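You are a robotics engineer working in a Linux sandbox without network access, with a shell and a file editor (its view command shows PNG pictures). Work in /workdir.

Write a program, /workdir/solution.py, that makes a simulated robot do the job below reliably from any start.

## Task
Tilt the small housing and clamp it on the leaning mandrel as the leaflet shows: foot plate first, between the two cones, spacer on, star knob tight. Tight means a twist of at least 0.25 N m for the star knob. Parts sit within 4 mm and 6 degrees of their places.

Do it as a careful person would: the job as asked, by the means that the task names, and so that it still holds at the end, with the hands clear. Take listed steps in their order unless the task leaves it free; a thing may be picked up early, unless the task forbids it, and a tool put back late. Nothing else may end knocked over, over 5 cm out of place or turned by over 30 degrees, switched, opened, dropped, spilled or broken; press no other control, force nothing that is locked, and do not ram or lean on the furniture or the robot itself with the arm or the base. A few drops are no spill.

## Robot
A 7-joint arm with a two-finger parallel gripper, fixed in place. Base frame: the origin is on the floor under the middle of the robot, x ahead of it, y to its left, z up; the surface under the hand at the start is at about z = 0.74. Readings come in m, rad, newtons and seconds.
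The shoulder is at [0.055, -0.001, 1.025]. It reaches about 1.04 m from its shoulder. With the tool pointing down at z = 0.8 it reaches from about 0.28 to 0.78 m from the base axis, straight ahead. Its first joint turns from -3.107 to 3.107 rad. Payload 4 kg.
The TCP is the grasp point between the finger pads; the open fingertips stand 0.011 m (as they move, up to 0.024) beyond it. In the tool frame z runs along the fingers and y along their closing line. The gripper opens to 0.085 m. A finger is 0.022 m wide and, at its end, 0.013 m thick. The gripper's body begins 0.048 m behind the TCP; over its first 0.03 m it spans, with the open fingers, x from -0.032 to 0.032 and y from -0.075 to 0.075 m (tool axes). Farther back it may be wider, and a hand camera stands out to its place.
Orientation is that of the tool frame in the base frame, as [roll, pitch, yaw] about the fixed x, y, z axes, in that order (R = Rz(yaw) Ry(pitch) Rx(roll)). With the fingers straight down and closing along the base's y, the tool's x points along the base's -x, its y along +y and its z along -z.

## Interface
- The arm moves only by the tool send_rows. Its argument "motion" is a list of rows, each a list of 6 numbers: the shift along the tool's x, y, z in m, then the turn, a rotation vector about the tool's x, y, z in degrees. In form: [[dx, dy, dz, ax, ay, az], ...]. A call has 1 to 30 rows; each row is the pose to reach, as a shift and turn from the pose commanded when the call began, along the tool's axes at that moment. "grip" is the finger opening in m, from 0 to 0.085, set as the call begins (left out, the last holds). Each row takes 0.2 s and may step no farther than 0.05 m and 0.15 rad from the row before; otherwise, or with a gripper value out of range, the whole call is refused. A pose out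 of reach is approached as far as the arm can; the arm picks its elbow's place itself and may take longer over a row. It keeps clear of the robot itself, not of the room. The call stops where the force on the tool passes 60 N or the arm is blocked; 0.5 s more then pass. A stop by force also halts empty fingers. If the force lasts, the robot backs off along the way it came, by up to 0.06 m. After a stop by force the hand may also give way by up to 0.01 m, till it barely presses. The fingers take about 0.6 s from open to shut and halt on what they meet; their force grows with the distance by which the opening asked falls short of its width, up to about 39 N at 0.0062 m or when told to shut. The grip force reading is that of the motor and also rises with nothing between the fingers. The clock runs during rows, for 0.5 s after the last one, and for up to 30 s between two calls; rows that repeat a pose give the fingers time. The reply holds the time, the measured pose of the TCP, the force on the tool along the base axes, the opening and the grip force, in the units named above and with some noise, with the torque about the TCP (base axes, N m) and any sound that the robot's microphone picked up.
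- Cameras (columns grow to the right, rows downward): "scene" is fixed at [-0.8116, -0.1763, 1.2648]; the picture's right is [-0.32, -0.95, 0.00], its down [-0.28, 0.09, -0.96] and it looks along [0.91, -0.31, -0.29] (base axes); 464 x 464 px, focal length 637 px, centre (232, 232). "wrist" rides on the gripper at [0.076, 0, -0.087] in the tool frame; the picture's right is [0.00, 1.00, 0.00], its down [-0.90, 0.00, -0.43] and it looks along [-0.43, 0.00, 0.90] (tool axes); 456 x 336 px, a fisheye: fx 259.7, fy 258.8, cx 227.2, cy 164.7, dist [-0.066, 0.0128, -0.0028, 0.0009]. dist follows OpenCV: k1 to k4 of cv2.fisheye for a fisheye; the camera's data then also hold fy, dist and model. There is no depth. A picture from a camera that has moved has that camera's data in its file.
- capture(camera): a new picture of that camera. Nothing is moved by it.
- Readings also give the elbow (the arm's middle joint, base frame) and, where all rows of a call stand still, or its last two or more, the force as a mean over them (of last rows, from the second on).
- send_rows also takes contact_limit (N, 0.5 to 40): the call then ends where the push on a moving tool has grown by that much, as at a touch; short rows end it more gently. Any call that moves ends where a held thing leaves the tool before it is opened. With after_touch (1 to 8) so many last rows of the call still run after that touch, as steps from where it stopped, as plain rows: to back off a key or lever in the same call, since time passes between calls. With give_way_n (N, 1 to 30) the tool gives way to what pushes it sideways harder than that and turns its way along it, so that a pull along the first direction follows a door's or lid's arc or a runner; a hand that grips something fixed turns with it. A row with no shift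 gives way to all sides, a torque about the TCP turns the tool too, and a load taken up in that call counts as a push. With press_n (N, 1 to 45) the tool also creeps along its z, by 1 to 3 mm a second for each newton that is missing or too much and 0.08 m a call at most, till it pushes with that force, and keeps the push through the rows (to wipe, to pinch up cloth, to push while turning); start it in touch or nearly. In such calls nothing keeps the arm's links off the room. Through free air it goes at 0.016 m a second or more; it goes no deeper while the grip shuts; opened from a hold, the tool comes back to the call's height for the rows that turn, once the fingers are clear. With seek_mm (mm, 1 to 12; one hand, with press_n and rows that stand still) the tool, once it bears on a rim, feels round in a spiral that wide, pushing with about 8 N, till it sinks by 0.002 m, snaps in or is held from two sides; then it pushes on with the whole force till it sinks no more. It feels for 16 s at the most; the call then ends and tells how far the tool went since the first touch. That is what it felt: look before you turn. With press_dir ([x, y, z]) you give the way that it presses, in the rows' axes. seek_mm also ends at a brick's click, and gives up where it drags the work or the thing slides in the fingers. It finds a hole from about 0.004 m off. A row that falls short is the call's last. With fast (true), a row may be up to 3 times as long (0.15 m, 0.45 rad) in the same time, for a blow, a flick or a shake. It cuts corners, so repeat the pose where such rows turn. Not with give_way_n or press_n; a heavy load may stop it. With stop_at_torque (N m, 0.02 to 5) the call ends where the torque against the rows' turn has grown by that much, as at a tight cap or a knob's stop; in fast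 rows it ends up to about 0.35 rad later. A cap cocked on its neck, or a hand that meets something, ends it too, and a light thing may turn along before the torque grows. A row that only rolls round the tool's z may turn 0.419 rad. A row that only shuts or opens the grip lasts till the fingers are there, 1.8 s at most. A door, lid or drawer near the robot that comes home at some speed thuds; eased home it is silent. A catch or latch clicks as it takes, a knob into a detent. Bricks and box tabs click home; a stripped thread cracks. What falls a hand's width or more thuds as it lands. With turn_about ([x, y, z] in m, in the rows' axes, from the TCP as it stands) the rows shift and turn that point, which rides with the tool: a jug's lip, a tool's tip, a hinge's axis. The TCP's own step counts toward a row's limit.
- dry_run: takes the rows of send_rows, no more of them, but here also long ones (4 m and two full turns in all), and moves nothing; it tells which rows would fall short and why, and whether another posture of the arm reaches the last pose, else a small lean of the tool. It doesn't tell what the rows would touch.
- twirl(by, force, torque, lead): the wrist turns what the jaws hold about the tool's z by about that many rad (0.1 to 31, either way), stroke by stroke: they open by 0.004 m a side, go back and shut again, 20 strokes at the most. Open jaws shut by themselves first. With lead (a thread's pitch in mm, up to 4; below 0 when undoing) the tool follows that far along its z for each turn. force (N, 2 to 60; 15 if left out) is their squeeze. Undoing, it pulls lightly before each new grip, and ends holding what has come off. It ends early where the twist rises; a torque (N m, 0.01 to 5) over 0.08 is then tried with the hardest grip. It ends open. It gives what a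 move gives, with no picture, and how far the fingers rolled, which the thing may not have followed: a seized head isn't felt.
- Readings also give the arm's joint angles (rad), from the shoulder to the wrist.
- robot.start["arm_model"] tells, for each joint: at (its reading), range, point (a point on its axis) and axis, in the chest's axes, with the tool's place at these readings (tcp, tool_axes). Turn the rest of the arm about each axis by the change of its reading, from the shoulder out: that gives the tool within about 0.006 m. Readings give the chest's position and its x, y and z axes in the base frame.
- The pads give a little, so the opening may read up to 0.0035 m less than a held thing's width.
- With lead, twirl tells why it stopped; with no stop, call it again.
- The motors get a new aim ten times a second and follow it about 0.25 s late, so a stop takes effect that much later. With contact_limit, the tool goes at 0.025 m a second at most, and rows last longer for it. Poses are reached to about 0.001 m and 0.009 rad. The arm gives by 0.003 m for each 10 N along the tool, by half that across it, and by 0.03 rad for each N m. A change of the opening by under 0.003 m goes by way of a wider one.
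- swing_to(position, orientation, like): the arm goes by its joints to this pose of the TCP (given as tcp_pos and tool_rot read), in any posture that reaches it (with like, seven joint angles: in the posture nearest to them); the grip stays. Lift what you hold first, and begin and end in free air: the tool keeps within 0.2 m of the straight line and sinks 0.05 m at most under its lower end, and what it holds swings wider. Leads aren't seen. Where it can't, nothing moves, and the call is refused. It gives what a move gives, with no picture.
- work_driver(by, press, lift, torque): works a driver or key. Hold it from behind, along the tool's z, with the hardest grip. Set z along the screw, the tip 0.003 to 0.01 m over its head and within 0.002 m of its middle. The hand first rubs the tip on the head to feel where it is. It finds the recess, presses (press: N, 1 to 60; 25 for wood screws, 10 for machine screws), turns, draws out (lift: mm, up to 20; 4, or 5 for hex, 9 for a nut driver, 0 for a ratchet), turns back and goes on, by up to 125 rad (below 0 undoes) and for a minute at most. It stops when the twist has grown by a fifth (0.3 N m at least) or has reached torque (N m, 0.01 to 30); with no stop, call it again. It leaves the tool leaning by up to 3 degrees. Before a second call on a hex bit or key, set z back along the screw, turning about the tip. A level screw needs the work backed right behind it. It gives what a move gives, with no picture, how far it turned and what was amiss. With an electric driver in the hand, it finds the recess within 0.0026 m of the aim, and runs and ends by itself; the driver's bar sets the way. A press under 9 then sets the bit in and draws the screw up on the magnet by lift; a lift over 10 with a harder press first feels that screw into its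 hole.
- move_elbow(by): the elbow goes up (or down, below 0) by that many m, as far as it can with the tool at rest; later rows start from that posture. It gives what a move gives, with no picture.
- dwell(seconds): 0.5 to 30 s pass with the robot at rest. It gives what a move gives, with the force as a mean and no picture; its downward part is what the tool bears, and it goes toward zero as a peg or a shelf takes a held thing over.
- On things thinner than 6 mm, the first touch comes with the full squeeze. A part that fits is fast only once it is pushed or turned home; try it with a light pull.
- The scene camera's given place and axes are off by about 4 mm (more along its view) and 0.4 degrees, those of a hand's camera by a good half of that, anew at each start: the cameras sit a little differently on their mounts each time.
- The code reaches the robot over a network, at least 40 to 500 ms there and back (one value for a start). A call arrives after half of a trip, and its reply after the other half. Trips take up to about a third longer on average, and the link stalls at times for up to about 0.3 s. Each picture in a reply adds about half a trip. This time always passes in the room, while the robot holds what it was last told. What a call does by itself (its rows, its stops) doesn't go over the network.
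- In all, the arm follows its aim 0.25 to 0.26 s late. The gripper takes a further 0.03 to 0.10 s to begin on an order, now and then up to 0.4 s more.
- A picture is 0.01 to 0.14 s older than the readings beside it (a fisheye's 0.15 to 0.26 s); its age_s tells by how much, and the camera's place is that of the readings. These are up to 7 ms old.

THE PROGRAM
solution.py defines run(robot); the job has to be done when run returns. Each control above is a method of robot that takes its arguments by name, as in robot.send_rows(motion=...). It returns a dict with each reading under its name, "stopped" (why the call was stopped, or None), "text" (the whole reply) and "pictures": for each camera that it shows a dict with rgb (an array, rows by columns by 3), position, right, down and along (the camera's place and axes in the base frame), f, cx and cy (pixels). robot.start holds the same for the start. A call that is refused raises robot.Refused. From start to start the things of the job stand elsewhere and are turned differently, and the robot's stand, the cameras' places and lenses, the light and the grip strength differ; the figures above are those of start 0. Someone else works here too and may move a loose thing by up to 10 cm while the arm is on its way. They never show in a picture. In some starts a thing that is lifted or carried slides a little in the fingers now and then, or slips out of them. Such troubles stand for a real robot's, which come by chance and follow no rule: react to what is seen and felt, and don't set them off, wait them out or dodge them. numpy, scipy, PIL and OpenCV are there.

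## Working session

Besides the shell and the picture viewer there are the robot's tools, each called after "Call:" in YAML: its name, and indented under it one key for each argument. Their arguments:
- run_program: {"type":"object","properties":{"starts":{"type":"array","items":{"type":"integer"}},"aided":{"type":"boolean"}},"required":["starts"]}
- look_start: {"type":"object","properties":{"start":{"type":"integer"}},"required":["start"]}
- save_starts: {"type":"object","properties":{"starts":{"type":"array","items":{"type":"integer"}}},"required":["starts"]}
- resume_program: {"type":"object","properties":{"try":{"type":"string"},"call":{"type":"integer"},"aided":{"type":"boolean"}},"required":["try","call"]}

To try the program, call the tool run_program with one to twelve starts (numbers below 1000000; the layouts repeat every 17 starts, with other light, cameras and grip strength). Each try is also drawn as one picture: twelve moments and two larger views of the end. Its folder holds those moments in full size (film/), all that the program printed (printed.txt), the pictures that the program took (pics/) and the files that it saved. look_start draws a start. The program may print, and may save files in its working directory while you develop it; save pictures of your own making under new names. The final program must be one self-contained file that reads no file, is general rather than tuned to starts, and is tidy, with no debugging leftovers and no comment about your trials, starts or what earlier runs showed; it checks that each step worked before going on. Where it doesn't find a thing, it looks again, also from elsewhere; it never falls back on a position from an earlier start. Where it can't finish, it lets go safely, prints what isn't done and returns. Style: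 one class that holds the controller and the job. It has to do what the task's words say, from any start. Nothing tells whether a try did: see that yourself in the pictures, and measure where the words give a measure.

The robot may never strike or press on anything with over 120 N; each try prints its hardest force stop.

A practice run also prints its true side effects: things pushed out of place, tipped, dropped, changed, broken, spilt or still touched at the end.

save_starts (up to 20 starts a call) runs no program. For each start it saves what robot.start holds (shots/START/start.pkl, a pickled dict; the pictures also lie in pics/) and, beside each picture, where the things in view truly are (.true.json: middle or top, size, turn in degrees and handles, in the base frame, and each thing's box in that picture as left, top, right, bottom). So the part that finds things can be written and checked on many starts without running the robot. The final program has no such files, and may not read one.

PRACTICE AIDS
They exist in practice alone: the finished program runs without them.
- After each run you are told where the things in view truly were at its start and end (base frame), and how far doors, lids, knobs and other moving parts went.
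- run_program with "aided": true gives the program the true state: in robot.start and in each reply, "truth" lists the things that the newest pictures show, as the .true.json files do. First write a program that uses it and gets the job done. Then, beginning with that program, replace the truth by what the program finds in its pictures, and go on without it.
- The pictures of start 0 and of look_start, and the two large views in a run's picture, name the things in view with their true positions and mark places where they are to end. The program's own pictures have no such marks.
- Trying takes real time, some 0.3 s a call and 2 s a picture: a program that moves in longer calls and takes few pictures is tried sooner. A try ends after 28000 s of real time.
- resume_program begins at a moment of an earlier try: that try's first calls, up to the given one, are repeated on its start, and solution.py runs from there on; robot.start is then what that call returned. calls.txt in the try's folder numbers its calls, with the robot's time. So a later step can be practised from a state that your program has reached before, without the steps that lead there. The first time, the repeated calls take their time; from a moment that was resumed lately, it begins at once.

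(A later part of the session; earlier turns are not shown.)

```bash
cd /workdir/dev; cat ctl.py
```

```text
def wrap(angle, period=2 * np.pi):
    return (angle + period / 2) % period - period / 2


def bearing(v):
    return np.arctan2(v[1], v[0])


def apart(points, place):
    """How far, seen from above, a place is from the nearest of the points."""
    return np.linalg.norm((np.reshape(points, (-1, 3)) - place)[:, :2], axis=1).min(initial=np.inf)


def plumb(axes):
    return axes[2, 2] > 0.9999


def swivel(start, end):
    """The shortest turn, as a rotation vector, that takes one direction into another."""
    axis = np.cross(start, end)
    return axis / max(np.linalg.norm(axis), 1e-9) * np.arctan2(np.linalg.norm(axis), np.dot(start, end))


def pointing_down(yaw, lean=0.0):
    """Tool axes with x along `yaw` and the fingers leaning that way by `lean`."""
    return frame(-UP, level(yaw)) @ turn([0, lean, 0])


def steps(poses, step):
    """Poses along straight legs through the given ones, near enough to each other for one row each."""
    path = [poses[0]]
    for position, axes in poses[1:]:
        origin, turned = path[-1]
        twist = rotvec(axes @ turned.T)
        count = int(max(np.linalg.norm(position - origin) / step, np.linalg.norm(twist) / 0.12)) + 1
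        path += [(origin + (position - origin) * t, turn(twist * t) @ turned) for t in np.arange(1, count + 1) / count]
    return path


def surface(shape, origin, axes):
    """Points all over a body, for measuring clearance."""
    heights = np.union1d(shape.heights, np.arange(shape.heights[0], shape.heights[-1], 0.008))
    radii = np.interp(heights, shape.heights, shape.radii)
    rings = [circle(r / MM, h / MM, 8 + int(600 * r))[0] for r, h in zip(radii, heights)]
    return origin + np.vstack([shape.points[::2], *rings]) @ axes.T


def hand_boxes(opening):
    return np.vstack([finger_boxes(opening), WRIST_BOXES])


def lowest(boxes, axes):
    """The height of the boxes' lowest corner over the origin of their frame."""
    return np.min(boxes[:, 0] @ axes[2] - boxes[:, 1] @ np.abs(axes[2]))


def gaps(points, boxes, poses):
    """Each point's least distance, up to 0.03 m, from the boxes in any of the poses."""
    low, high = (boxes[:, 0] - boxes[:, 1]).min(axis=0), (boxes[:, 0] + boxes[:, 1]).max(axis=0)
    least = np.full(len(points), 0.03)
    for position, axes in poses:
        local = (points - position) @ axes
        near = ((local > low - 0.03) & (local < high + 0.03)).all(axis=1)
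        outside = np.maximum(np.abs(local[near][:, None] - boxes[:, 0]) - boxes[:, 1], 0)
        least[near] = np.minimum(least[near], np.linalg.norm(outside, axis=2).min(axis=1))
    return least


def clearance(points, boxes, poses):
    return gaps(points, boxes, poses).min(initial=0.03)


def load_clearance(points, part, hold, poses):
    """The least distance between the points and a part that rides with the tool, at `hold` in its frame."""
    least = 0.03
    for position, axes in poses:
        local = (points - position - axes @ hold[0]) @ (axes @ hold[1])
        outside = np.maximum(np.hypot(local[:, 0], local[:, 1]) - part.radius, 0)
        least = np.hypot(outside, local[:, 2] - np.clip(local[:, 2], 0, part.height)).min(initial=least)
    return least


def grasps(part, origin, axes):
    """Ways to take a part that lies so, with the hand from above and the jaws about level; the best first.
    Those by which it can be mounted come before those by which it must be stood up."""
    options = []
    rolls = np.arange(0, 2 * np.pi, np.pi / (10 if part is KNOB else 12))
    for (rank, band), roll, slant in product(enumerate(part.bands), rolls, np.radians(np.arange(-180, 180, 6))):
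        tool = axes @ pointing_down(roll, slant)
        if tool[2, 2] > -0.42 or abs(tool[2, 1]) > 0.5:
            continue
        cost = abs(tool[2, 1]) + 0.1 * wrap(bearing(np.cross(tool[:, 1], -UP)) - bearing(origin)) ** 2
        if part.sides:
            cost += abs(wrap(roll, np.pi / (2 if part is HOUSING else 5)))
        if band is part.band and abs(slant) <= part.slant:
            cost += 1.5 * abs(slant)
        elif part is not HOUSING or band is not part.band or axes[2, 2] > 0.7:
            cost += 3 + 2 * max(slant - 1.1, -slant - 0.75, 0) + 0.3 * (1 + tool[2, 2]) + 0.5 * rank ** 2
        else:
            continue
        options.append(Record(cost=cost, band=band, axes=tool, spot=origin + axes[:, 2] * band.height))
    return options


OPEN = 0.085
SPREAD = 0.016
CLEAR = BENCH + 0.29
HOVER = BENCH + 0.15
TWIST = 0.5


class MandrelJob:
    """The controller and the job. InterruptedError: a step went wrong and is to be done again;
    RuntimeError: the job can't go on."""

    def __init__(self, robot):
        self.robot = robot
        self.chain = arm_chain(robot.start)
        self.held = None                     # the part in the fingers
        self.hold = None                     # its pose in the tool's frame
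        self.read(robot.start)
        position, axes = picture_pose(robot.start["pictures"]["wrist"])
        self.camera = (position - self.position) @ self.axes, self.axes.T @ axes
        self.mount = NO_ERROR                # the wrist camera's mounting error
        self.mandrel = self.root = self.shaft = self.board = None
        self.mounted = []
        self.loose = {}                      # poses of the loose parts, by name
        self.last_seen = {}                  # where to look first for those that are missing
        self.bumps = np.zeros((0, 3))        # places where the fingers met something
        self.clutter = np.zeros((0, 3))      # points on the leaflet
        self.bare = np.zeros((201, 201), bool)

    # ------------------------------------------------------------------ controller

    def read(self, reply):
        """Takes in a reply; True unless the call was stopped or fell short. The joint angles give
        a steadier pose than the pose reading does."""
        self.state = reply
        self.joints = np.array(reply["joint angles"])
        self.position, self.axes = forward(self.chain, self.joints)[:2]
        self.force = np.array(reply.get("mean force", reply["contact_force"]))
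        if self.held is not None and reply["opening"] < 0.015:
            raise InterruptedError(f"the {self.forget_load().name} slipped out of the fingers")
        return not reply["stopped"] and not any(key.startswith("out of reach") for key in reply)

    def held_pose(self):
        return self.position + self.axes @ self.hold[0], self.axes @ self.hold[1]

    def forget_load(self):
        part, (origin, axes), self.held = self.held, self.held_pose(), None
        self.last_seen[part.name] = origin + axes[:, 2] * part.height / 2
        return part

    def send(self, rows, **options):
        done = self.read(self.robot.send_rows(motion=np.asarray(rows, float).tolist(), **options))
        if not done and self.held is not None:
            self.pause()
        return done

    def pause(self):
        self.read(self.robot.send_rows(motion=[[0.0] * 6] * 3))

    def follow(self, poses, step=0.04, **options):
        """Goes through the poses in straight lines; True unless it was stopped."""
        path = steps([(self.position, self.axes), *poses], step)
        for first in range(0, len(path) - 1, 30):
            origin, turned = path[first]
            rows = [[*(p - origin) @ turned, *np.degrees(rotvec(turned.T @ a))] for p, a in path[first + 1:first + 31]]
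            if not self.send(rows, **options):
                return False
        return True

    def move(self, position, axes, **options):
        return self.follow([(position, axes)], **options)

    def orbit(self, pivot, twist):
        """Turns the hand about a point."""
        turns = turn(np.outer(np.linspace(0, 1, 2 + int(np.linalg.norm(twist) / 0.1))[1:], twist))
        return self.follow([(pivot + t @ (self.position - pivot), t @ self.axes) for t in turns])

    def settle(self, position, axes, within=0.8 * MM):
        """Works off what is left of the arm's error across the tool."""
        for _ in range(4):
            error, twist = position - self.position, rotvec(axes @ self.axes.T)
            if np.linalg.norm(error @ self.axes * [1, 1, 0.4]) < within and np.linalg.norm(twist) < 0.012:
                break
            share = max(0.5, 1 - MM / np.linalg.norm(error))
            self.follow([(self.position + share * error, turn(0.7 * twist) @ self.axes)] * 2, step=0.01)

    def grip(self, opening):
        self.send([[0] * 6], grip=float(np.clip(opening, 0, OPEN)))

    def back_off(self, distance=0.07):
        self.move(self.position - distance * self.axes[:, 2], self.axes, step=0.012)

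    def let_go(self):
        """Opens the fingers till they pass all of the held part."""
        self.grip(max(self.state["opening"], 2 * self.forget_load().radius - 0.012) + SPREAD)

    def posture(self, position, axes):
        """Joint angles for a pose with the elbow up and room to spare at every limit, or None."""
        upright = turn(swivel(axes[:, 2], -UP)) @ axes
        seed = np.array([bearing(position), 0.5, 0, 1.6, 0, 1.0, wrap(bearing(upright[:, 0]) - bearing(position))])
        joints = inverse(self.chain, position, axes, seed)
        if joints is None or np.abs(joints[:, None] - self.chain.range).min() < 0.15 or joints[3] < 0.4 or abs(joints[2]) > 1.0:
            return None
        return joints

    def reachable(self, positions, axes):
        return all(self.posture(position, axes) is not None for position in positions)

    def gate(self, position, axes, height=CLEAR):
        """The point at `height` or above from which a pose is approached: back along the tool,
        and within easy reach."""
        point = position - axes[:, 2] * np.clip((height - position[2]) / max(-axes[2, 2], 0.1), 0, 0.13)
        point[2] = max(point[2], height)
        shoulder = self.chain.points[1]
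        while max(np.linalg.norm(point + 0.31 * back - shoulder) for back in (UP, -axes[:, 2])) > 0.71 \
                and np.hypot(point[0], point[1]) > 0.4:
            point = point - 0.005 * level(bearing(point - shoulder))
        return point + level(bearing(point)) * max(0.0, 0.36 - np.hypot(point[0], point[1]))

    def route(self, position, axes, height):
        """Poses that lead up to `height`, round the base with the hand or its load upright, and to a pose."""
        down = -self.hold[1][:, 2] if self.held is not None and self.hold[1][2, 2] < -0.85 else UP
        gates = [self.gate(self.position, self.axes, height), self.gate(position, axes, height)]
        upright = [turn(swivel(a @ down, -UP)) @ a for a in (self.axes, axes)]
        ends = np.array([[bearing(p), np.hypot(p[0], p[1]), p[2], wrap(bearing(a[:, 0]) - bearing(p))]
                         for p, a in zip(gates, upright)])
        ends[0, 3] = self.joints[6] + wrap(ends[0, 3] - self.joints[6])
        poses = [(gates[0], self.axes)]
        for azimuth, radius, z, roll in np.linspace(*ends, 2 + int(np.abs(ends[1] - ends[0]) @ [4, 0, 0, 1])):
            poses.append((level(azimuth) * radius + UP * z,
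                          turn(UP * (azimuth + roll - bearing(upright[1][:, 0]))) @ upright[1]))
        return [*poses, (gates[1], axes), (position, axes)]

    def swing(self, position, axes):
        """Goes to a pose in free air by the joints, so that the elbow ends up."""
        joints = self.posture(position, axes)
        try:
            return joints is not None and self.read(self.robot.swing_to(
                position=position.tolist(), like=joints.tolist(),
                orientation=Rotation.from_matrix(axes).as_euler("xyz").tolist()))
        except self.robot.Refused:
            return False

    def travel(self, position, axes):
        """Takes the empty hand to a pose, over everything on the bench."""
        poses = self.route(position, axes, CLEAR)
        if self.position[2] < CLEAR - 0.02 and not self.follow(poses[:1]) and not self.state["stopped"]:
            self.follow(poses[1:2])
        if self.position[2] < CLEAR - 0.04:
            raise InterruptedError("the arm was stopped on its way up")
        twisted = abs(self.joints[2]) > 0.8 or self.joints[5] < 0
        arrived = twisted and self.swing(*poses[-2])
        if not arrived:
            arrived = self.follow(self.route(position, axes, CLEAR)[:-1])
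            if not arrived or abs(self.joints[2]) > 1.1:
                arrived |= self.swing(*poses[-2])
        if not arrived or np.linalg.norm(position - poses[-2][0]) > 0.005 and not self.move(position, axes):
            raise InterruptedError("the arm was stopped on its way")

    def carry(self, position, axes):
        """Takes the held part to a pose, lifting it no higher than the things in between ask for."""
        points, hand = np.vstack([self.obstacles(self.held), self.clutter]), hand_boxes(self.state["opening"])
        routes = []
        least = max(self.position[2], BENCH + max(0.07, np.linalg.norm(self.hold[0]) + 0.035))
        for height in least + np.arange(0, max(CLEAR + 0.13 - least, 0.01), 0.025):
            poses = self.route(position, axes, height)
            path = steps(poses, 0.02)
            ground = min(p[2] + lowest(hand, a) for p, a in path) - BOARD
            routes.append((min(clearance(points, hand, path), load_clearance(points, self.held, self.hold, path), ground, 0.018), poses))
            if routes[-1][0] == 0.018:
                break
        if not self.follow(max(routes, key=lambda route: route[0])[1], step=0.025):
            raise InterruptedError(f"the arm was stopped with the {self.held.name}")

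    def look(self):
        """A wrist picture, taken with the arm at rest."""
        self.pause()
        picture = self.robot.capture(camera="wrist")["pictures"]["wrist"]
        pose = self.position + self.axes @ self.camera[0], self.axes @ self.camera[1]
        return make_view(picture, pose, (self.position, self.axes, self.state["opening"]))

    def look_around(self, azimuth, radius=0.56):
        """A wide view of the bench in one direction from the robot."""
        self.travel(level(azimuth) * radius + UP * (BENCH + 0.37), pointing_down(azimuth, 0.3))
        return self.look()

    def look_at(self, target, avoid, nearest=0.24):
        """A close view of a point, from a clear place and from a direction unlike those to avoid."""
        points, hand = np.vstack([self.obstacles(None), self.clutter]), hand_boxes(OPEN)
        around, options = target + circle(15, 15, 6)[0], []
        for yaw, lean, distance in product(np.arange(12) * np.pi / 6, (-0.3, 0.0), nearest + np.array([0, 0.06, 0.14])):
            axes = pointing_down(bearing(target) + yaw, lean)
            along = axes @ self.camera[1][:, 2]
            eye = target - distance * along
            hidden = np.any([hidden_by(shape, (around - o) @ a, (eye - o) @ a) for shape, o, a in self.fixture()], axis=0)
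            cost = 6 * distance + lean + 0.04 * wrap(yaw) ** 2 + 2 * hidden.mean()
            cost += sum(2 * ramp(along @ other, 0.2, 1.0) ** 2 for other in avoid)
            options.append((cost, eye - axes @ self.camera[0], axes))
        for _, position, axes in sorted(options, key=lambda option: option[0]):
            path = steps([(self.gate(position, axes), axes), (position, axes)], 0.02)
            if clearance(points, hand, path) > 0.025 and self.reachable([position], axes):
                self.travel(position, axes)
                return self.look()
        return self.look_around(bearing(target))
```

```bash
cd /workdir/dev; sed -n 1,270p job.py
```

```text
    # ------------------------------------------------------------------ finding things

    def on_shaft(self, depth):
        """Pose of a part whose lower face is this far from the mandrel's disc."""
        return self.root + self.shaft[:, 2] * depth, self.shaft

    def facing(self, roll=0.0):
        """Tool axes that point down the mandrel; without roll the camera is on top."""
        return frame(-self.shaft[:, 2], UP) @ turn(UP * roll)

    def fixture(self):
        return mandrel_bodies(self.mandrel) + [(part.shape, *self.on_shaft(part.seat)) for part in self.mounted]

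    def bodies(self, but):
        """The mandrel and all parts whose place is known, but one."""
        return self.fixture() + [(part.shape, *self.loose[part.name]) for part in PARTS
                                 if part is not but and part.name in self.loose]

    def obstacles(self, but):
        pegs = [(PEG, self.board[0] + self.board[1][:, 0] * x, self.board[1]) for x in PEG_PLACES] if self.board else []
        return np.vstack([self.bumps, *(surface(*body) for body in self.bodies(but) + pegs)])

    def over_board(self, points):
        return self.board is not None and (np.abs((points - self.board[0]) @ self.board[1])[..., :2] < BOARD_HALF + 0.004).all(axis=-1).any()

    def accept_mandrel(self, result):
        self.mandrel, self.mount = result.x, result.x[8:]
        _, self.root, self.shaft = mandrel_bodies(result.x)[0]

    def find_mandrel(self):
        """Finds the mandrel from afar, then measures it and the wrist camera's mounting close up."""
        picture = self.robot.start["pictures"]["scene"]
        score, rough = spot_mandrel(make_view(picture, picture_pose(picture)))
        first = bearing(rough if score > 0.45 else self.position)
        for offset in (0.0, -0.6, 0.6, -1.2, 1.2, -1.8, 1.8):
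            wide = [self.look_around(np.clip(first + offset, -2.6, 2.6))]
            score, rough = spot_mandrel(wide[0])
            if score < 0.3:
                continue
            wide.append(self.look_around(bearing(rough[:3] + 0.3 * level(rough[3]))))
            result = place_mandrel(wide, rough)
            if result.support < 0.42:
                continue
            self.accept_mandrel(result)
            views = list(wide)
            for depth, roll in ((0.27, np.pi / 2), (0.21, np.pi / 2), (0.21, 0.0)):
                (self.travel if depth > 0.25 else self.move)(self.on_shaft(depth)[0], self.facing(roll))
                views.append(self.look())
                self.accept_mandrel(result := fit_mandrel(views, self.mandrel, (7, 5, 3, 2, 2, 1.5, 1.5)))
                if result.support < 0.42:
                    break
            else:
                for view in wide:
                    self.take_stock(view)
                return
        raise RuntimeError("the mandrel was not found")

    def note_bench(self, view):
        """Notes the peg board, the bare places and the leaflet, as a roof over the patch that it covers."""
        self.board = spot_board(view, self.mount) or self.board
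        bench = survey(view, self.bodies(None), self.mount)
        self.bare |= bench.bare
        inward = 0.01 * cv2.distanceTransform(bench.leaflet, cv2.DIST_L2, 3)
        roof = (bench.spots + UP * 1.8 * inward[..., None])[(inward > 0) & (inward < 0.1)]
        self.clutter = np.unique(np.vstack([self.clutter, roof]).round(2), axis=0)

    def sight(self, view, part, centre, half, least=0.55):
        """Looks for a part that stands on the level of `centre` and notes its pose; True if it was seen."""
        others = self.bodies(part)
        taken = [(origin, shape.radii.max()) for shape, origin, _ in others if origin[2] < BENCH + 0.03]
        for match in spot_standing(view, part, centre, half, self.mount, others):
            if match.merit > least and all(apart([origin], match.origin) > radius for origin, radius in taken):
                self.loose[part.name] = match.origin, match.axes
                return True
        return False

    def take_stock(self, view):
        """Notes what a wide view shows of the bench and of the parts that wait on it."""
        self.note_bench(view)
        for part in (ORANGE, WHITE, HOUSING, SPACER, KNOB):
            if part not in self.mounted and part.name not in self.loose and part.name not in self.last_seen:
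                self.sight(view, part, UP * part.floor, 0.95, 0.72)

    def confirm(self, view, part):
        """Finds a loose part again at or near its noted place; True if it was seen."""
        origin, axes = self.loose[part.name]
        if plumb(axes) and self.sight(view, part, origin, 0.15):
            return True
        match = self.refit(view, part, (5, 3, 2, 1.5, 1.5))
        seen = match.merit > 0.45 or match.support > 0.6
        if seen:
            self.loose[part.name] = match.origin, match.axes
        return seen

    def refit(self, view, part, reaches):
        """Fits a loose part anew, close to its noted pose."""
        origin, axes = self.loose[part.name]
        spread = [0.003, 0.003, 0.0005, 0, 0, 0.05] if plumb(axes) else [0.003, 0.003, 0.001, 0.02, 0.02, 0.02]
        return refine([view], part, origin, axes, self.mount, spread, others=self.bodies(part), reaches=reaches)

    def examine(self, part, place, half):
        """Looks closely, from several sides, for a part that lies in any way within `half` of a place;
        True if it was found."""
        views, place = [], np.array([*place[:2], BENCH + 0.025])
        for count in range(3):
            views.append(self.look_at(place, [view.axes[:, 2] for view in views], 0.2 + max(part.height * 0.8, 0.04)))
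            self.note_bench(views[-1])
            others = self.bodies(part)
            seeds = blobs(views[-1], part.colour, place, half, 2 * part.radius, self.mount, others)
            seeds = [(strength - np.linalg.norm(seed - place), seed) for strength, seed in seeds if strength > 0.1]
            for match in spot_standing(views[-1], part, place * [1, 1, 0] + UP * BENCH, half, self.mount, others):
                seeds += [(2 * match.merit, match.origin + UP * 0.025)] if match.merit > 0.55 else []
            if seeds and half > 0.04:
                place, half = max(seeds, key=lambda pair: pair[0])[1], 0.04
            if count == 0:
                continue
            match = find_pose(views, part, place, 0.01 + max(part.radius, part.height / 2), self.mount, others)
            if match.merit > (0.58 if count == 1 else 0.48):
                self.loose[part.name] = at_rest(part, match.origin, match.axes)
                return True
            if match.merit < 0.3:
                break
        return False

    def locate(self, part):
        """Makes sure that a loose part's pose is known: looks where it was last, then from more and
        more places, and examines each patch that could be the part."""
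        near = self.last_seen.get(part.name)
        if part.name in self.loose or near is not None and self.examine(part, near, 0.13):
            return
        near = self.on_shaft(TIP)[0] if near is None else near
        for radius, leeway in ((0.56, 0.03), (0.44, 0.01)):
            tried = []
            for offset in (0.0, -0.4, 0.4, -0.85, 0.85):
                view = self.look_around(bearing(near) + offset, radius)
                self.take_stock(view)
                if part.name in self.loose:
                    return
                seeds = blobs(view, part.colour, UP * (BENCH + 0.025), 0.95, 2 * part.radius, self.mount, self.bodies(part))
                seeds = [(strength - 0.6 * apart([near], seed), seed) for strength, seed in seeds
                         if strength > 0.12 and apart(tried, seed) > 0.04 and apart(self.clutter, seed) > leeway]
                for _, seed in sorted(seeds, key=lambda pair: -pair[0])[:2]:
                    if self.examine(part, seed, 0.04):
                        return
                    tried.append(seed)
        raise RuntimeError(f"the {part.name} was not found")

    def lose(self, part):
        self.last_seen[part.name] = self.loose.pop(part.name)[0]

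    # ------------------------------------------------------------------ picking up and setting down

    def fit_grasp(self, part, grasp, points):
        """Works out where the hand goes for a grasp; what its nearness to things costs, or None."""
        (origin, axes), band, tool = self.loose[part.name], grasp.band, grasp.axes
        grasp.opening = min(OPEN, band.width + SPREAD)
        shut, wide = hand_boxes(band.width), hand_boxes(grasp.opening)
        position = grasp.spot - tool[:, 2] * (fingertip(band.width) - band.bite)
        tips = np.array(list(product((-0.011, 0.011), (-1, 1), [0.02]))) * [1, band.width / 2 + 0.008, 1]
        floor = BOARD if self.over_board(position + tips @ tool.T) else BENCH
        lift = max(0.0, floor + 0.003 - position[2] - lowest(shut[PADS], tool))
        grasp.position = position + UP * lift
        if lift * -tool[2, 2] > band.bite + 0.002 or lift * abs(tool[2, 0]) > 0.0085 \
                or grasp.position[2] + lowest(np.delete(wide, PADS, 0), tool) < floor + 0.006:
            return None
        own, here = surface(part.shape, origin, axes), [(grasp.position, tool)]
        if clearance(own, np.delete(shut, PADS, 0), here) < 0.003 or clearance(own, hand_boxes(band.width + 0.005)[PADS], here) == 0:
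            return None
        grasp.hover = grasp.position - tool[:, 2] * np.clip((HOVER - grasp.position[2]) / -tool[2, 2], 0.07, 0.13)
        path = steps([*here, (grasp.hover, tool), (self.gate(grasp.hover, tool), tool)], 0.02)
        room = clearance(points, wide, path[:1])
        if room > 0.003:
            overhead = points[points[:, 2] > max(own[:, 2].max() + 0.01, BOARD + 0.03)]
            hold = (origin - grasp.position) @ tool, tool.T @ axes
            room = min(clearance(points, wide, path), load_clearance(overhead, part, hold, path[1:6]) + 0.002)
        if room <= 0.003:
            return None
        crowding = np.sum(ramp(gaps(self.clutter, wide, path), 0.03, 0.0))
        return 1.5 * ramp(room, 0.02, 0.003) ** 2 + min(0.03 * crowding, 6) + 40 * lift

    def plan_grasp(self, part):
        """The grasp of a loose part that best keeps hand and load clear of everything."""
        points, best = self.obstacles(part), Record(cost=np.inf)
        options = grasps(part, *self.loose[part.name])
        for grasp in options:
            grasp.cost -= 0.15 * (np.linalg.norm(rotvec(grasp.axes @ self.axes.T)) < 0.14)
        for grasp in sorted(options, key=lambda option: option.cost):
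            if grasp.cost >= best.cost:
                break
            extra = self.fit_grasp(part, grasp, points)
            if extra is not None and grasp.cost + extra < best.cost \
                    and self.reachable([grasp.position, grasp.hover], grasp.axes):
                grasp.cost += extra
                best = grasp
        if best.cost == np.inf:
            self.lose(part)
            raise InterruptedError(f"there is no room to take the {part.name}")
        return best

    def fetch(self, part):
        """Finds a loose part, checks on it from close by and picks it up so that it can be mounted."""
        for _ in range(12):
            self.locate(part)
            grasp = self.plan_grasp(part)
            self.travel(grasp.hover, grasp.axes)
            self.grip(grasp.opening)
            view = self.look()
            self.board = spot_board(view, self.mount) or self.board
            if not self.confirm(view, part):
                self.lose(part)
                continue
            for other in PARTS:
                if other is not part and other.name in self.loose:
                    self.confirm(view, other)
            grasp = self.plan_grasp(part)
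            if np.linalg.norm(grasp.hover - self.position) > 0.015 or np.linalg.norm(rotvec(grasp.axes @ self.axes.T)) > 0.15 \
                    or abs(grasp.opening - self.state["opening"]) > 0.004 or not self.take(part, grasp):
                continue
            if self.mountable():
                return
            self.set_down()
        raise InterruptedError(f"the {part.name} could not be picked up")

    def take(self, part, grasp):
        """Goes down over the part, centres the fingers on it, shuts them and lifts; False if that fails."""
        origin, axes = self.loose[part.name]
        self.follow([(grasp.hover, grasp.axes), (grasp.position - 0.045 * grasp.axes[:, 2], grasp.axes)], step=0.02)
        if self.move(grasp.position, grasp.axes, step=0.005, contact_limit=5):
            seen = self.refit(self.look(), part, (8, 5, 3, 2, 1.5))
            shift = (seen.origin + seen.axes[:, 2] * grasp.band.height - grasp.spot) * [1, 1, 0]
            if seen.support > 0.3 and np.linalg.norm(shift) < 0.006:
                self.settle(grasp.position + shift, grasp.axes)
                self.grip(0)
                if abs(self.state["opening"] - grasp.band.width) < 0.005:
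                    self.held, self.hold = part, ((seen.origin - self.position) @ self.axes, self.axes.T @ seen.axes)
                    self.bumps = self.bumps[:0]
                    del self.loose[part.name]
                    rise = UP * (0.03 if origin[2] > BENCH + 0.004 and axes[2, 2] > 0.9 else 0.012)
                    self.move(self.position + rise, self.axes, step=0.008)
                    return True
                self.grip(grasp.opening)
            self.lose(part)
        else:
            tips = [(0, side * (grasp.opening / 2 + 0.006), fingertip(grasp.opening)) for side in (-1, 1)]
            self.bumps = np.vstack([self.bumps, self.position + tips @ self.axes.T])
        self.move(grasp.hover, grasp.axes, step=0.02)
        return False

    def measure_hold(self):
        """Sees how the part now sits in the fingers."""
        view, part = self.look(), self.held
        origin, axes = self.held_pose()
        pivot = self.position + self.axes[:, 2] * (fingertip(self.state["opening"]) - part.band.bite)
        starts = []
        for tilt in np.arange(-0.7, 0.71, 0.1):
            turned = turn(self.axes[:, 1] * tilt)
            pose = pivot + turned @ (origin - pivot), turned @ axes
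            score, shift = best_shift(view, [(part.shape, *pose)], self.mount, 0.012, self.axes.T[::2])
            starts.append((score, pose[0] + shift, pose[1]))
        starts = [(0.0, origin, axes), *sorted(starts, key=lambda start: -start[0])[:3]]
        matches = [refine([view], part, o, a, self.mount, [0.003, 0.001, 0.003, 0.01, 0.05, 0.03], self.axes,
                          reaches=(5, 3, 2, 1.5, 1.5)) for _, o, a in starts]
        matches[0].support += 0.03
        best = max(matches, key=lambda match: match.support)
        if best.support > 0.3:
            self.hold = (best.origin - self.position) @ self.axes, self.axes.T @ best.axes

    def slant(self):
        """The hand's lean at which the held part is upright."""
```

```bash
cd /workdir/dev; sed -n 271,530p job.py; cat harness.py
```

```text
        return np.arctan2(self.hold[1][0, 2], -self.hold[1][2, 2])

    def mountable(self):
        band = self.held.band
        return abs(self.slant()) < self.held.slant + 0.12 and abs(self.state["opening"] - band.width) < 0.005 \
            and (self.hold[0] + self.hold[1][:, 2] * band.height)[2] > -0.01

    def plan_set_down(self):
        """The tool's pose that has the held part on a free place nearby, as upright as the hand can lean."""
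        (offset, attitude), points = self.hold, np.vstack([self.obstacles(self.held), self.clutter])
        hand = hand_boxes(self.state["opening"] + SPREAD)
        places = grid(UP * BENCH, 1.0, 0.01).reshape(201, 201, 3)[::3, ::3].reshape(-1, 3)
        room = 0.01 * cv2.distanceTransform(self.bare.astype(np.uint8), cv2.DIST_L2, 3)[::3, ::3].ravel()
        places, room = places[room > 0.04], room[room > 0.04]
        room = np.minimum(room, [apart(points, place) for place in places])
        cost = np.linalg.norm((places - self.position)[:, :2], axis=1) + 6 * np.maximum(0.1 - room, 0) \
            + 3 * np.maximum(np.abs(np.hypot(places[:, 0], places[:, 1]) - 0.56) - 0.06, 0)
        for lean in np.linspace(np.clip(self.slant(), -1.2, 1.2), 0, 13):
            leaning = pointing_down(0, lean)
            rest = underside(self.held, leaning @ attitude) - (leaning @ offset)[2]
            height = max(rest, 0.003 - lowest(hand, leaning))
            if lean and height > rest + 0.01:
                continue
            rolls = [1.1, -1.1, 1.4, -1.4, 1.7, -1.7, 2.0, -2.0]
            rolls = sorted(rolls + ([0.0, 0.6, -0.6] if abs(lean) < 0.4 else []), key=lambda roll: roll * self.joints[6] < 0)
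            for place, roll in product(places[np.argsort(cost)[:20]], rolls):
                axes = pointing_down(bearing(place) + roll, lean)
                position = place + UP * height - axes @ offset * [1, 1, 0]
                back = position - 0.07 * axes[:, 2]
                path = steps([(p, axes) for p in (position + 0.05 * UP, position, back, self.gate(back, axes))], 0.025)
                if clearance(points, hand, path) > 0.02 and self.reachable([position, back], axes):
                    return position, axes
        raise RuntimeError(f"there is no free place for the {self.held.name}")

    def set_down(self):
        """Sets the held part down on the bench, to take it anew."""
        position, axes = self.plan_set_down()
        self.carry(position + 0.035 * UP, axes)
        self.measure_hold()
        self.move(position - 0.012 * UP, axes, step=0.004, contact_limit=3)
        self.let_go()
        self.back_off()

    # ------------------------------------------------------------------ at the mandrel

    def depth(self):
        """How far the held part's lower face is from the mandrel's disc."""
        return (self.held_pose()[0] - self.root) @ self.shaft[:, 2]

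    def carrying(self, depth, axes=None):
        """The tool's pose that has the held part on the mandrel's axis. The housing would droop
        between level jaws, so for it they stand one over the other."""
        if axes is None:
            axes = self.facing(np.pi / 2 if self.held is HOUSING else 0.0) @ turn(swivel(self.hold[1][:, 2], -UP))
        return self.on_shaft(depth)[0] - axes @ self.hold[0], axes

    def push(self, depth, axes=None, limit=10, step=0.005):
        """Slides the held part along the mandrel, easing side loads where it binds; True once it is there."""
        aside = np.zeros(3)
        for _ in range(3):
            position, axes = self.carrying(depth, axes)
            self.move(position + aside, axes, step=step, contact_limit=limit)
            if self.depth() < depth + 0.004:
                return True
            if self.depth() > TIP - 0.004:
                break
            position = self.carrying(self.depth() + 0.004, axes)[0]
            aside = self.position - position + 0.15 * MM * self.force
            aside -= self.shaft[:, 2] * (aside @ self.shaft[:, 2])
            self.move(position + aside, axes, step=step)
        return False

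    def line_up(self):
        """Brings the held part to just before the mandrel's tip."""
        self.measure_hold()
        if not self.mountable():
            raise InterruptedError(f"the {self.held.name} has shifted in the fingers")
        self.move(*self.carrying(TIP + 0.006), step=0.008)
        self.settle(*self.carrying(TIP + 0.006), within=0.5 * MM)

    def seek(self):
        self.send([[0] * 6] * 3, press_n=8, seek_mm=4, press_dir=(-self.hold[1][:, 2]).tolist())

    def slide_on(self, part):
        """Puts the held part over the tip and takes it down to its seat."""
        for attempt in range(4):
            self.line_up()
            entered = self.push(TIP - 0.025 if part is not SPACER else TIP - 0.02, limit=6, step=0.003)
            if not entered and attempt and self.depth() > TIP - 0.004:
                self.seek()
                self.hold = (self.on_shaft(self.depth())[0] - self.position) @ self.axes, self.hold[1]
                entered = self.depth() < TIP - 0.002
            if entered or self.depth() < TIP - 0.008:
                break
            self.move(*self.carrying(TIP + 0.02), step=0.008)
        else:
            raise InterruptedError(f"the {part.name} does not go over the mandrel's tip")
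        if part is ORANGE:
            self.push(0.092)
            self.swivel_up()
        self.seat()

    def swivel_up(self):
        """Lets the part on the shaft turn between the pads until the hand is upright, so that the
        palm passes over the shaft's tip."""
        origin, axes = self.held_pose()
        self.orbit(origin + axes[:, 2] * (self.held.band.height - 0.001), swivel(self.axes[:, 2], -UP))
        self.hold = (origin - self.position) @ self.axes, self.axes.T @ axes

    def skew(self, axes):
        """How far the housing's foot plate is turned from square with the mandrel."""
        return wrap(bearing(self.shaft.T @ axes[:, 0]), np.pi / 2)

    def seat(self):
        """Pushes the held part home along the mandrel and leaves it there."""
        self.push(self.held.seat - 0.001, self.axes)
        if self.held is HOUSING:
            self.orbit(self.root, -self.skew(self.held_pose()[1]) * self.shaft[:, 2])
        self.let_go()
        self.back_off()

    def inspect(self, part):
        """Sees from the side how a part sits on the mandrel; None if it isn't on it."""
        axis, avoid = self.shaft[:, 2], [self.shaft[:, 2], -self.shaft[:, 2]]
        target = self.on_shaft(part.seat + 0.7 * part.height)[0]
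        spread = [0.005, 0.002, 0.005, 0.02, 0.06, 0.1] if part is HOUSING else [0.001, 0.001, 0.005, 0.003, 0.003, 0.1]
        for _ in range(3):
            view, matches = self.look_at(target, avoid), []
            for depth, roll in product(np.arange(part.seat, TIP, 0.007), np.arange(3 if part.sides else 1) * 2 * np.pi / 3):
                origin, axes = self.on_shaft(depth)
                matches.append(refine([view], part, origin, axes @ turn(UP * roll / max(part.sides, 1)), self.mount,
                                      spread, self.shaft, self.fixture(), (5, 4, 3, 2, 1.5, 1.5)))
                matches[-1].merit = matches[-1].support * ramp(matches[-1].share, 0, 0.6 * part.share)
            best = max(matches, key=lambda match: match.merit)
            if best.merit > 0.43:
                best.depth = (best.origin - self.root) @ axis
                return best
            if best.merit < 0.1:
                break
            avoid.append(view.axes[:, 2])
        return None

    def reach_on_shaft(self, part, depth):
        """Brings the open fingers round a part that sits on the mandrel."""
        axes = frame(-UP, -self.shaft[:, 2]) if part is ORANGE else self.facing(np.pi / 2 if part is HOUSING else 0.0)
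        position = self.on_shaft(depth + part.band.height)[0] - axes[:, 2] * (fingertip(part.band.width) - part.band.bite)
        self.travel(position - 0.07 * axes[:, 2], axes)
        self.grip(OPEN if part is HOUSING else part.band.width + SPREAD)
        self.move(position, axes, step=0.005, contact_limit=6)
        self.settle(position, axes)

    def push_home(self, part, seen):
        """Takes a part that has stuck on the mandrel once more and seats it."""
        self.reach_on_shaft(part, seen.depth)
        self.grip(0)
        axes = turn(swivel(seen.axes[:, 2], self.shaft[:, 2])) @ seen.axes
        self.held, self.hold = part, ((self.on_shaft(seen.depth)[0] - self.position) @ self.axes, self.axes.T @ axes)
        self.seat()

    def start_thread(self):
        """Sets the held knob on the thread and turns it on until a light pull shows that it holds."""
        axis = self.shaft[:, 2]
        for attempt in range(4):
            self.line_up()
            self.move(*self.carrying(TIP - 0.008), step=0.002, contact_limit=3)
            if attempt or self.depth() > TIP - 0.0015:
                self.seek()
            angle = min(4.0, self.state["joints allow a turn about the tool's z of"][0] - 0.5)
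            rows = [[0, 0, 0, *np.degrees(-self.hold[1][:, 2] * a)] for a in np.linspace(0, angle, 31)[1:]]
            self.send(rows, turn_about=self.hold[0].tolist(), press_n=5, press_dir=(-self.hold[1][:, 2]).tolist(),
                      stop_at_torque=0.3)
            pressed = self.position, self.axes
            for _ in range(8):
                self.send([[*(0.001 * axis) @ self.axes, 0, 0, 0]] * 3)
                if self.force @ axis < -2.5:
                    self.let_go()
                    self.back_off(0.05)
                    return
            self.move(pressed[0] + 0.03 * axis, pressed[1], step=0.008)
            self.orbit(self.root, angle * axis)
        raise InterruptedError("the star knob does not take the thread")

    def tighten(self, depth):
        """Runs the knob down the thread until the twist has risen to TWIST."""
        self.reach_on_shaft(KNOB, depth)
        axis, reach = self.shaft[:, 2], KNOB.band.height + fingertip(KNOB.band.width) - KNOB.band.bite
        for _ in range(6):
            self.read(self.robot.twirl(by=15, force=20, torque=TWIST, lead=1.75))
            tight = "torque asked" in (self.state["stopped"] or "")
            if tight:
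                break
            depth = max(KNOB.seat, depth - self.state["fingers rolled"] * 1.75 * MM / (2 * np.pi))
            pose = self.on_shaft(depth + reach)[0], turn(swivel(self.axes[:, 2], -axis)) @ self.axes
            self.move(*pose, step=0.004)
            self.settle(*pose)
        self.grip(KNOB.band.width + SPREAD)
        self.back_off(0.05)
        if not tight:
            raise InterruptedError("the star knob does not get tight")

    # ------------------------------------------------------------------ the job

    def free_hand(self):
        """After trouble: leaves any held part on the mandrel or on the bench, and draws the open hand back."""
        try:
            if self.held is not None and self.on_mandrel(self.held_pose()[0], TIP - 0.008):
                self.let_go()
            elif self.held is not None:
                self.back_off(0.04)
                self.set_down()
                return
        except InterruptedError as trouble:
            print(f"Trouble: {trouble}.")
        if self.held is not None:
            self.move(self.position * [1, 1, 0] + UP * BENCH, self.axes, step=0.005, contact_limit=3)
            self.let_go()
        self.back_off(0.04 if self.position[2] < CLEAR else 0.0)
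        self.grip(OPEN)

    def on_mandrel(self, point, depth):
        x, y, z = (point - self.root) @ self.shaft
        return np.hypot(x, y) < 0.03 and z < depth

    def put_on(self, part):
        """Fetches a part and mounts it, until it is seen to sit in its place."""
        tight = part is not KNOB
        for _ in range(16):
            try:
                last = self.last_seen.get(part.name)
                seen = self.inspect(part) if last is not None and self.on_mandrel(last, TIP + part.height / 2 + 0.01) else None
                if seen is None:
                    self.fetch(part)
                    self.carry(*self.carrying(TIP + 0.035))
                    self.start_thread() if part is KNOB else self.slide_on(part)
                elif tight and seen.depth < part.seat + 0.005 and (part is not HOUSING or abs(self.skew(seen.axes)) < 0.09):
                    self.mounted.append(part)
                    return
                elif part is KNOB:
                    self.tighten(seen.depth)
                    tight = True
                else:
                    self.push_home(part, seen)
            except InterruptedError as trouble:
                print(f"Trouble: {trouble}.")
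                self.free_hand()
        raise RuntimeError(f"the {part.name} does not get into its place")

    def run(self):
        try:
            self.find_mandrel()
            for part in PARTS:
                self.locate(part)
            for part in PARTS:
                self.put_on(part)
            print("Done: the housing is clamped on the mandrel and the star knob is tight.")
        except (RuntimeError, InterruptedError, self.robot.Refused) as trouble:
            print(f"Stopped: {trouble}. Not mounted:", ", ".join(p.name for p in PARTS if p not in self.mounted))
            self.free_hand()
        self.move(self.gate(self.position, self.axes, CLEAR + 0.03), self.axes)


import pickle as _pickle, time as _time, inspect as _inspect, traceback as _tb
_NAMES={'orange cone':'orange cone','housing':'small housing','white cone':'white cone','spacer':'brass spacer','star knob':'star knob'}
class Logger:
    """Development only: records pictures, truth and replies."""
    def __init__(s, robot):
        s._r=robot; s.start=robot.start; s.Refused=robot.Refused; s.last=robot.start; s.log=[('start',robot.start)]; s.n=0; s.truth={}; s.calls=[]; s.job=None
    def __getattr__(s,name):
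        f=getattr(s._r,name)
        def call(**kw):
            r=f(**kw); s.n+=1
            who='/'.join(x.function for x in _inspect.stack(0)[1:7] if x.function not in ('call','wrapped','send','follow','move','look','run','<module>'))[:50]
            if name=='capture':
                q=dict(r); q.update({k:v for k,v in s.last.items() if k not in r and k!='pictures'})
                j=s.job; q['job']=dict(mandrel=j.mandrel,hold=j.hold,held=j.held and j.held.name,loose=dict(j.loose),mounted=[p.name for p in j.mounted],n=s.n,board=j.board) if j else None
                s.log.append((who,q)); s.truth={t['name']:t for t in r.get('truth',[])}
            elif name!='dry_run':
                s.last=r; s.calls.append((s.n,who,name,{k:v for k,v in kw.items() if k!='motion'},{k:v for k,v in r.items() if k not in('pictures','text','truth')}))
                extra=[k for k in r if k not in ('stopped','text','time','tcp_pos','tool_rot','contact_force','mean force','torque','opening','grip_force','joint angles','elbow','chest position','chest axes','truth','pictures',"joints allow a turn about the tool's z of",'strokes')]
                if r['stopped'] or extra: print('    #',s.n,r['time'],who[:24],str(r['stopped'])[11:50],'F%.0f'%np.linalg.norm(r['contact_force']),{k[:20]:r[k] for k in extra if not k.startswith('stopped in')})
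            return r
        return call
    def save(s): _pickle.dump(s.log,open('log.pkl','wb')); _pickle.dump(s.calls,open('calls.pkl','wb'))

def _watch(j,log):
    def hook(name,after):
        f=getattr(j,name)
        def wrapped(*a,**k):
            before=dict(hold=j.hold); r=f(*a,**k); after(r,before,*a); return r
        setattr(j,name,wrapped)
    mm=lambda v:(np.asarray(v)*1e3).round(1)
    def true_err(part,origin,axes,F):
        t=log.truth.get(_NAMES[part.name])
        return '' if t is None else 'err %s'%mm((origin+axes[:,2]*part.height/2-t['centre'])@F)
    tag=lambda:'%d t%.0f'%(log.n,log.last['time'])
    hook('find_mandrel',lambda r,b:print(tag(),'mandrel',mm(j.root),np.degrees(j.mandrel[3:5]).round(2),'mount',mm(j.mount),list(j.loose)))
    def pl(r,b,p):
        a=r.axes.T@j.loose[p.name][1][:,2]
        print(tag(),' plan',p.name,mm(r.spot),'tilt %.0f band %.0f slant %.0f lean %.0f cost %.2f'%(np.degrees(np.arccos(min(1,j.loose[p.name][1][2,2]))),r.band.height*1e3,np.degrees(np.arctan2(a[0],-a[2])),np.degrees(np.arcsin(r.axes[2,0])),r.cost))
    hook('plan_grasp',pl)
    def ex(r,b,p,*a):
        t=log.truth.get(_NAMES[p.name]); o=j.loose.get(p.name)
        print(tag(),' examine',p.name,r,r and 'tilt %.0f %s'%(np.degrees(np.arccos(min(1,o[1][2,2]))),true_err(p,*o,np.eye(3))),t and (t['centre'],t['tilt']))
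    hook('examine',ex)
    hook('plan_set_down',lambda r,b:print(tag(),' setdown',mm(r[0]),'slant %.0f lean %.0f'%(np.degrees(j.slant()),np.degrees(np.arcsin(r[1][2,0])))))
    hook('set_down',lambda r,b:print(tag(),' set',j.joints.round(1)))
    hook('take',lambda r,b,p,g:print(tag(),' take',r,log.last['opening'],log.last['grip_force'],mm(j.hold[0]) if r else ''))
    hook('measure_hold',lambda r,b:print(tag(),' hold',mm(j.hold[0]),'moved',mm(j.hold[0]+j.hold[1][:,2]*j.held.band.height-b['hold'][0]-b['hold'][1][:,2]*j.held.band.height),np.degrees(rotvec(j.hold[1]@b['hold'][1].T)).round(1),true_err(j.held,*j.held_pose(),j.axes)))
    hook('push',lambda r,b,d,*a:print(tag(),' push',mm(d),r,mm(j.depth()),'F',(j.force@j.shaft).round(1),'q',j.joints.round(1)[[2,4,6]]))
    hook('seek',lambda r,b:print(tag(),' seek',mm(j.depth())))
    def insp(r,b,p):
        t=log.truth.get(_NAMES[p.name]); print(tag(),'SEAT',p.name,None if r is None else '%s merit %.2f skew %.0f'%(mm(r.depth),r.merit,np.degrees(j.skew(r.axes))),t and 'true %s tilt %s'%(mm((t['centre']-j.root)@j.shaft-UP*p.height/2),t['tilt']))
    hook('inspect',insp)

class _Tee:
    def __init__(s): s.f=open('full.txt','w')
    def __call__(s,*a):
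        t=' '.join(map(str,a)); s.f.write(t+'\n'); s.f.flush()
        if any(w in t for w in ('Done','Stopped','Trouble','left the hand','cpu')): _print(t[:200])
_print=print
def run(robot):
    global print
    print=_Tee()
    np.set_printoptions(suppress=True,linewidth=200,precision=3)
    log=Logger(robot); j=MandrelJob(log); log.job=j; _watch(j,log); t0=_time.process_time()
    try: j.run()
    finally: log.save(); print('cpu %.0f'%(_time.process_time()-t0))
```

```bash
cd /workdir/dev; cat mc.py; cat dj.py; ls ../runs | tail -20
```

```text
from dj import *
import glob,time
from multiprocessing import Pool
TILTS={'orange cone':[0,0,0,100,100,110,180],'housing':[0,95,95],'white cone':[0,0,55,55,180],'spacer':[0,90],'star knob':[0,45,90,180]}
def scenes(d):
    R=Run(os.path.basename(d)); base=R.job(6)
    for k in (1,2): base.note_bench(R.view(k))
    seen=set()
    for k in R.find('take/'):
        j=R.job(k); p=PARTS[len(j.mounted)]
        if p.name in seen or p.name not in j.loose: continue
        seen.add(p.name); j.bare,j.clutter=base.bare,base.clutter
        yield R,j,p
def cases(d,N=5):
    rng=np.random.default_rng(int(d.split('start')[1]))
    for R,j,p in scenes(d):
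        o,a=j.loose.pop(p.name); j.held=p; j.hold=((o-j.position)@j.axes,j.axes.T@a); j.position=j.position+0.03*UP; j.state=dict(j.state,opening=p.band.width)
        got=[]; j.follow=lambda poses,**k:(got.append(poses),True)[1]; j.carry(*j.carrying(TIP+0.035)); path=steps([(j.position,j.axes),*got[0]],0.025)
        pts=j.obstacles(p); hold=j.hold; j.held=None
        for n in range(N):
            q,A=path[rng.integers(3,min(len(path),36))]; at=q+A@(hold[0]+hold[1][:,2]*p.height/2); h=at[2]-BENCH
            end=at[:2]+rng.normal(0,0.36*h,2); axes=turn(UP*rng.uniform(0,6.28))@turn([0,np.radians(rng.choice(TILTS[p.name])),0])@turn(UP*rng.uniform(0,6.28)*(p is not HOUSING))
            def pose(xy):
                og=np.array([*xy,0])-axes[:,2]*p.height/2; og[2]=BENCH+underside(p,axes)
                if j.over_board(surface(p.shape,og,axes)[::5]): og[2]+=0.009
                return og
            ok=False
            for t in np.linspace(0,1,30):
                xy=end+(at[:2]-end)*t*1.3; og=pose(xy)
                if load_clearance(pts,p,(np.zeros(3),np.eye(3)),[(og,axes)])>0.001 and apart([j.fixture()[1][1]],np.array([*xy,0]))>0.07: ok=True; break
            if ok: yield R,j,p,og,axes,h
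def one(d):
    out=[]
    for R,j,p,og,axes,h in cases(d):
        mid=og+axes[:,2]*p.height/2; rel=((mid-j.root)@turn(UP*j.mandrel[3])*1e3).round()[:2]
        cell=((mid[:2]+1)/0.01).round().astype(int); ext=filled(j.bare,200,9)[cell[0],cell[1]]
        j.loose[p.name]=og,axes; res='ok'; t0=time.time()
        try:
            g=j.plan_grasp(p); del j.loose[p.name]; keep=j.position,j.axes,j.joints
            j.held=p; j.hold=((og-g.position)@g.axes,g.axes.T@axes); j.state=dict(j.state,opening=g.band.width); j.position,j.axes=g.position,g.axes; j.joints=j.posture(g.position,g.axes)
            if not j.mountable():
                res='regrasp'
                try: j.plan_set_down()
                except RuntimeError: res='NO PLACE'
            j.held=None; j.position,j.axes,j.joints=keep
        except InterruptedError: res='NO ROOM'
        out.append((res if ext else 'off',R.name,p.name,round(np.degrees(np.arccos(axes[2,2]))),rel,round(np.hypot(*mid[:2]),2),round(apart(j.clutter,mid),2),round(time.time()-t0,1),og,axes))
    return out
if __name__=='__main__':
    D=[f'/workdir/runs/017_start{k}' for k in (0,1,3,8)]+sorted(glob.glob('/workdir/runs/018_*'))
    O=[o for x in Pool(2).map(one,D) for o in x]; pickle.dump(O,open('mc.pkl','wb'))
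    import collections; print(collections.Counter(o[0] for o in O),max(o[7] for o in O))
    for o in O:
        if o[0][:2]=='NO': print(*o[:8])
import pickle,json,os,sys
exec(''.join(open(f'/workdir/dev/{f}.py').read() for f in ('vis','see','shapes','find','kin','ctl','job')))
np.set_printoptions(suppress=True,linewidth=170,precision=3)
BY={p.name:p for p in PARTS}
NAMES={'orange cone':'orange cone','housing':'small housing','white cone':'white cone','spacer':'brass spacer','star knob':'star knob'}
class Run:
    def __init__(s,run): s.name=run; s.L=pickle.load(open(f'/workdir/runs/{run}/log.pkl','rb'))
    def find(s,word): return [k for k,(w,r) in enumerate(s.L) if word in w]
    def job(s,k):
        j=MandrelJob(Record(start=s.L[0][1])); r=s.L[k][1]; J=r['job']; j.read(r)
        if J['mandrel'] is not None: j.accept_mandrel(Record(x=J['mandrel']))
        j.loose=dict(J['loose']); j.mounted=[BY[n] for n in J['mounted']]; j.board=J['board']; j.hold=J['hold']; j.held=J['held'] and BY[J['held']]
        return j
    def view(s,k):
        j=s.job(k); return make_view(s.L[k][1]['pictures']['wrist'],(j.position+j.axes@j.camera[0],j.axes@j.camera[1]),(j.position,j.axes,j.state['opening']))
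    def truth(s,k,name): return {t['name']:t for t in s.L[k][1].get('truth',[])}.get(NAMES[name])
def over(v,bodies,mount,centre,Rr,Z=400,img=None):
    p=project(v,centre,mount).round().astype(int); k=Z/(2*Rr); img=v.rgb if img is None else img
    if img.ndim==2: img=np.dstack([(img*255).astype(np.uint8)]*3)
    B=400; im=cv2.resize(cv2.copyMakeBorder(img,B,B,B,B,0)[p[1]+B-Rr:p[1]+B+Rr,p[0]+B-Rr:p[0]+B+Rr],(Z,Z),interpolation=cv2.INTER_CUBIC).copy()
    eye=camera_pose(v,mount)[0]
    for sh,o,a in bodies:
        l,_=outline(sh,(eye-o)@a)
        for q in (project(v,o+l@a.T,mount)-p+Rr+0.5)*k: cv2.circle(im,(int(q[0]),int(q[1])),1,(255,0,255),-1)
    return im
def sheet(ims,n,out='/workdir/dev/a.png'):
    ims=list(ims)+[np.zeros_like(ims[0])]*(-len(ims)%n)
    cv2.imwrite(out,np.vstack([np.hstack(ims[i:i+n]) for i in range(0,len(ims),n)])[...,::-1])
019_start17
019_start18
019_start19
019_start20
019_start22
019_start25
019_start27
019_start29
020_start22
020_start27
020_start37
020_start38
020_start39
020_start40
020_start41
020_start42
020_start43
020_start44
020_start45
020_start46
```

View /workdir/start0/pics/000_scene.png

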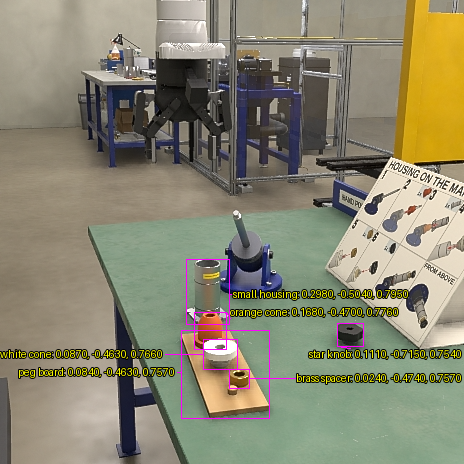

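```bash
cd /workdir/dev; sed -i 's/round(np.degrees(np.arccos(axes\[2,2\])))/round(np.degrees(np.arccos(np.clip(axes[2,2],-1,1))))/' mc.py; nproc; time timeout 570 python3 mc.py
```

```text
2
Counter({'regrasp': 231, 'ok': 137, 'NO ROOM': 11, 'off': 5}) 2.3
NO ROOM 017_start0 orange cone 0 [ 70. -10.] 0.67 0.27 2.3
NO ROOM 017_start3 spacer 90 [420. 103.] 0.65 0.39 0.2
NO ROOM 017_start8 star knob 90 [ 58. -25.] 0.57 0.26 0.4
NO ROOM 018_start12 spacer 90 [260.  26.] 0.47 0.3 0.2
NO ROOM 018_start14 spacer 90 [416. 137.] 0.67 0.4 0.2
NO ROOM 018_start16 spacer 90 [298. 189.] 0.77 0.09 0.7
NO ROOM 018_start2 housing 95 [74.  6.] 0.54 0.28 0.7
NO ROOM 018_start2 spacer 90 [ 52. -24.] 0.53 0.29 0.3
NO ROOM 018_start9 spacer 0 [ 52. -27.] 0.58 0.19 1.1
NO ROOM 018_start9 star knob 90 [314.  65.] 0.56 0.24 0.2
NO ROOM 018_start9 star knob 90 [90. 65.] 0.63 0.12 0.4
real	1m24.141s
user	2m37.361s
sys	0m0.885s
```

```bash
cd /workdir/dev; cat slips.py; python3 slips.py 2>&1 | tail -60
```

```text
from dj import *
import glob
rows=[]
for d in sorted(glob.glob('/workdir/runs/'+sys.argv[1])):
    if not os.path.exists(d+'/calls.pkl'): continue
    C=pickle.load(open(d+'/calls.pkl','rb')); S=[c for c in C if 'left the tool' in (c[4]['stopped'] or '')]
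    if not S: continue
    R=Run(os.path.basename(d))
    for n,who,_,_,r in S:
        k=[k for k in range(1,len(R.L)) if R.L[k][1]['job']['n']>n][0]; j=R.job(k); p=PARTS[len(j.mounted)]
        T=[R.truth(q,p.name) for q in range(k,min(k+4,len(R.L)))]; T=[t for t in T if t]
        A=Rotation.from_euler('xyz',r['tool_rot']).as_matrix(); at=np.array(r['tcp_pos'])+A@j.hold[0]
        t=T[0] if T else dict(centre=[0,0,0],tilt=-1)
        rows.append((at[2]-BENCH,'%-12s %-7s %-9s h %3.0f tilt %2.0f -> d %3.0f z %3.0f tilt %3d'%(R.name,p.name[:7],who[:9],(at[2]-BENCH)*1e3,np.degrees(np.arccos((A@j.hold[1])[2,2])),np.linalg.norm((t['centre']-at)[:2])*1e3,(t['centre'][2]-BENCH)*1e3,t['tilt'])))
for _,l in sorted(rows): print(l)
Traceback (most recent call last):
  File "/workdir/dev/slips.py", line 4, in <module>
    for d in sorted(glob.glob('/workdir/runs/'+sys.argv[1])):
                                               ~~~~~~~~^^^
IndexError: list index out of range
```

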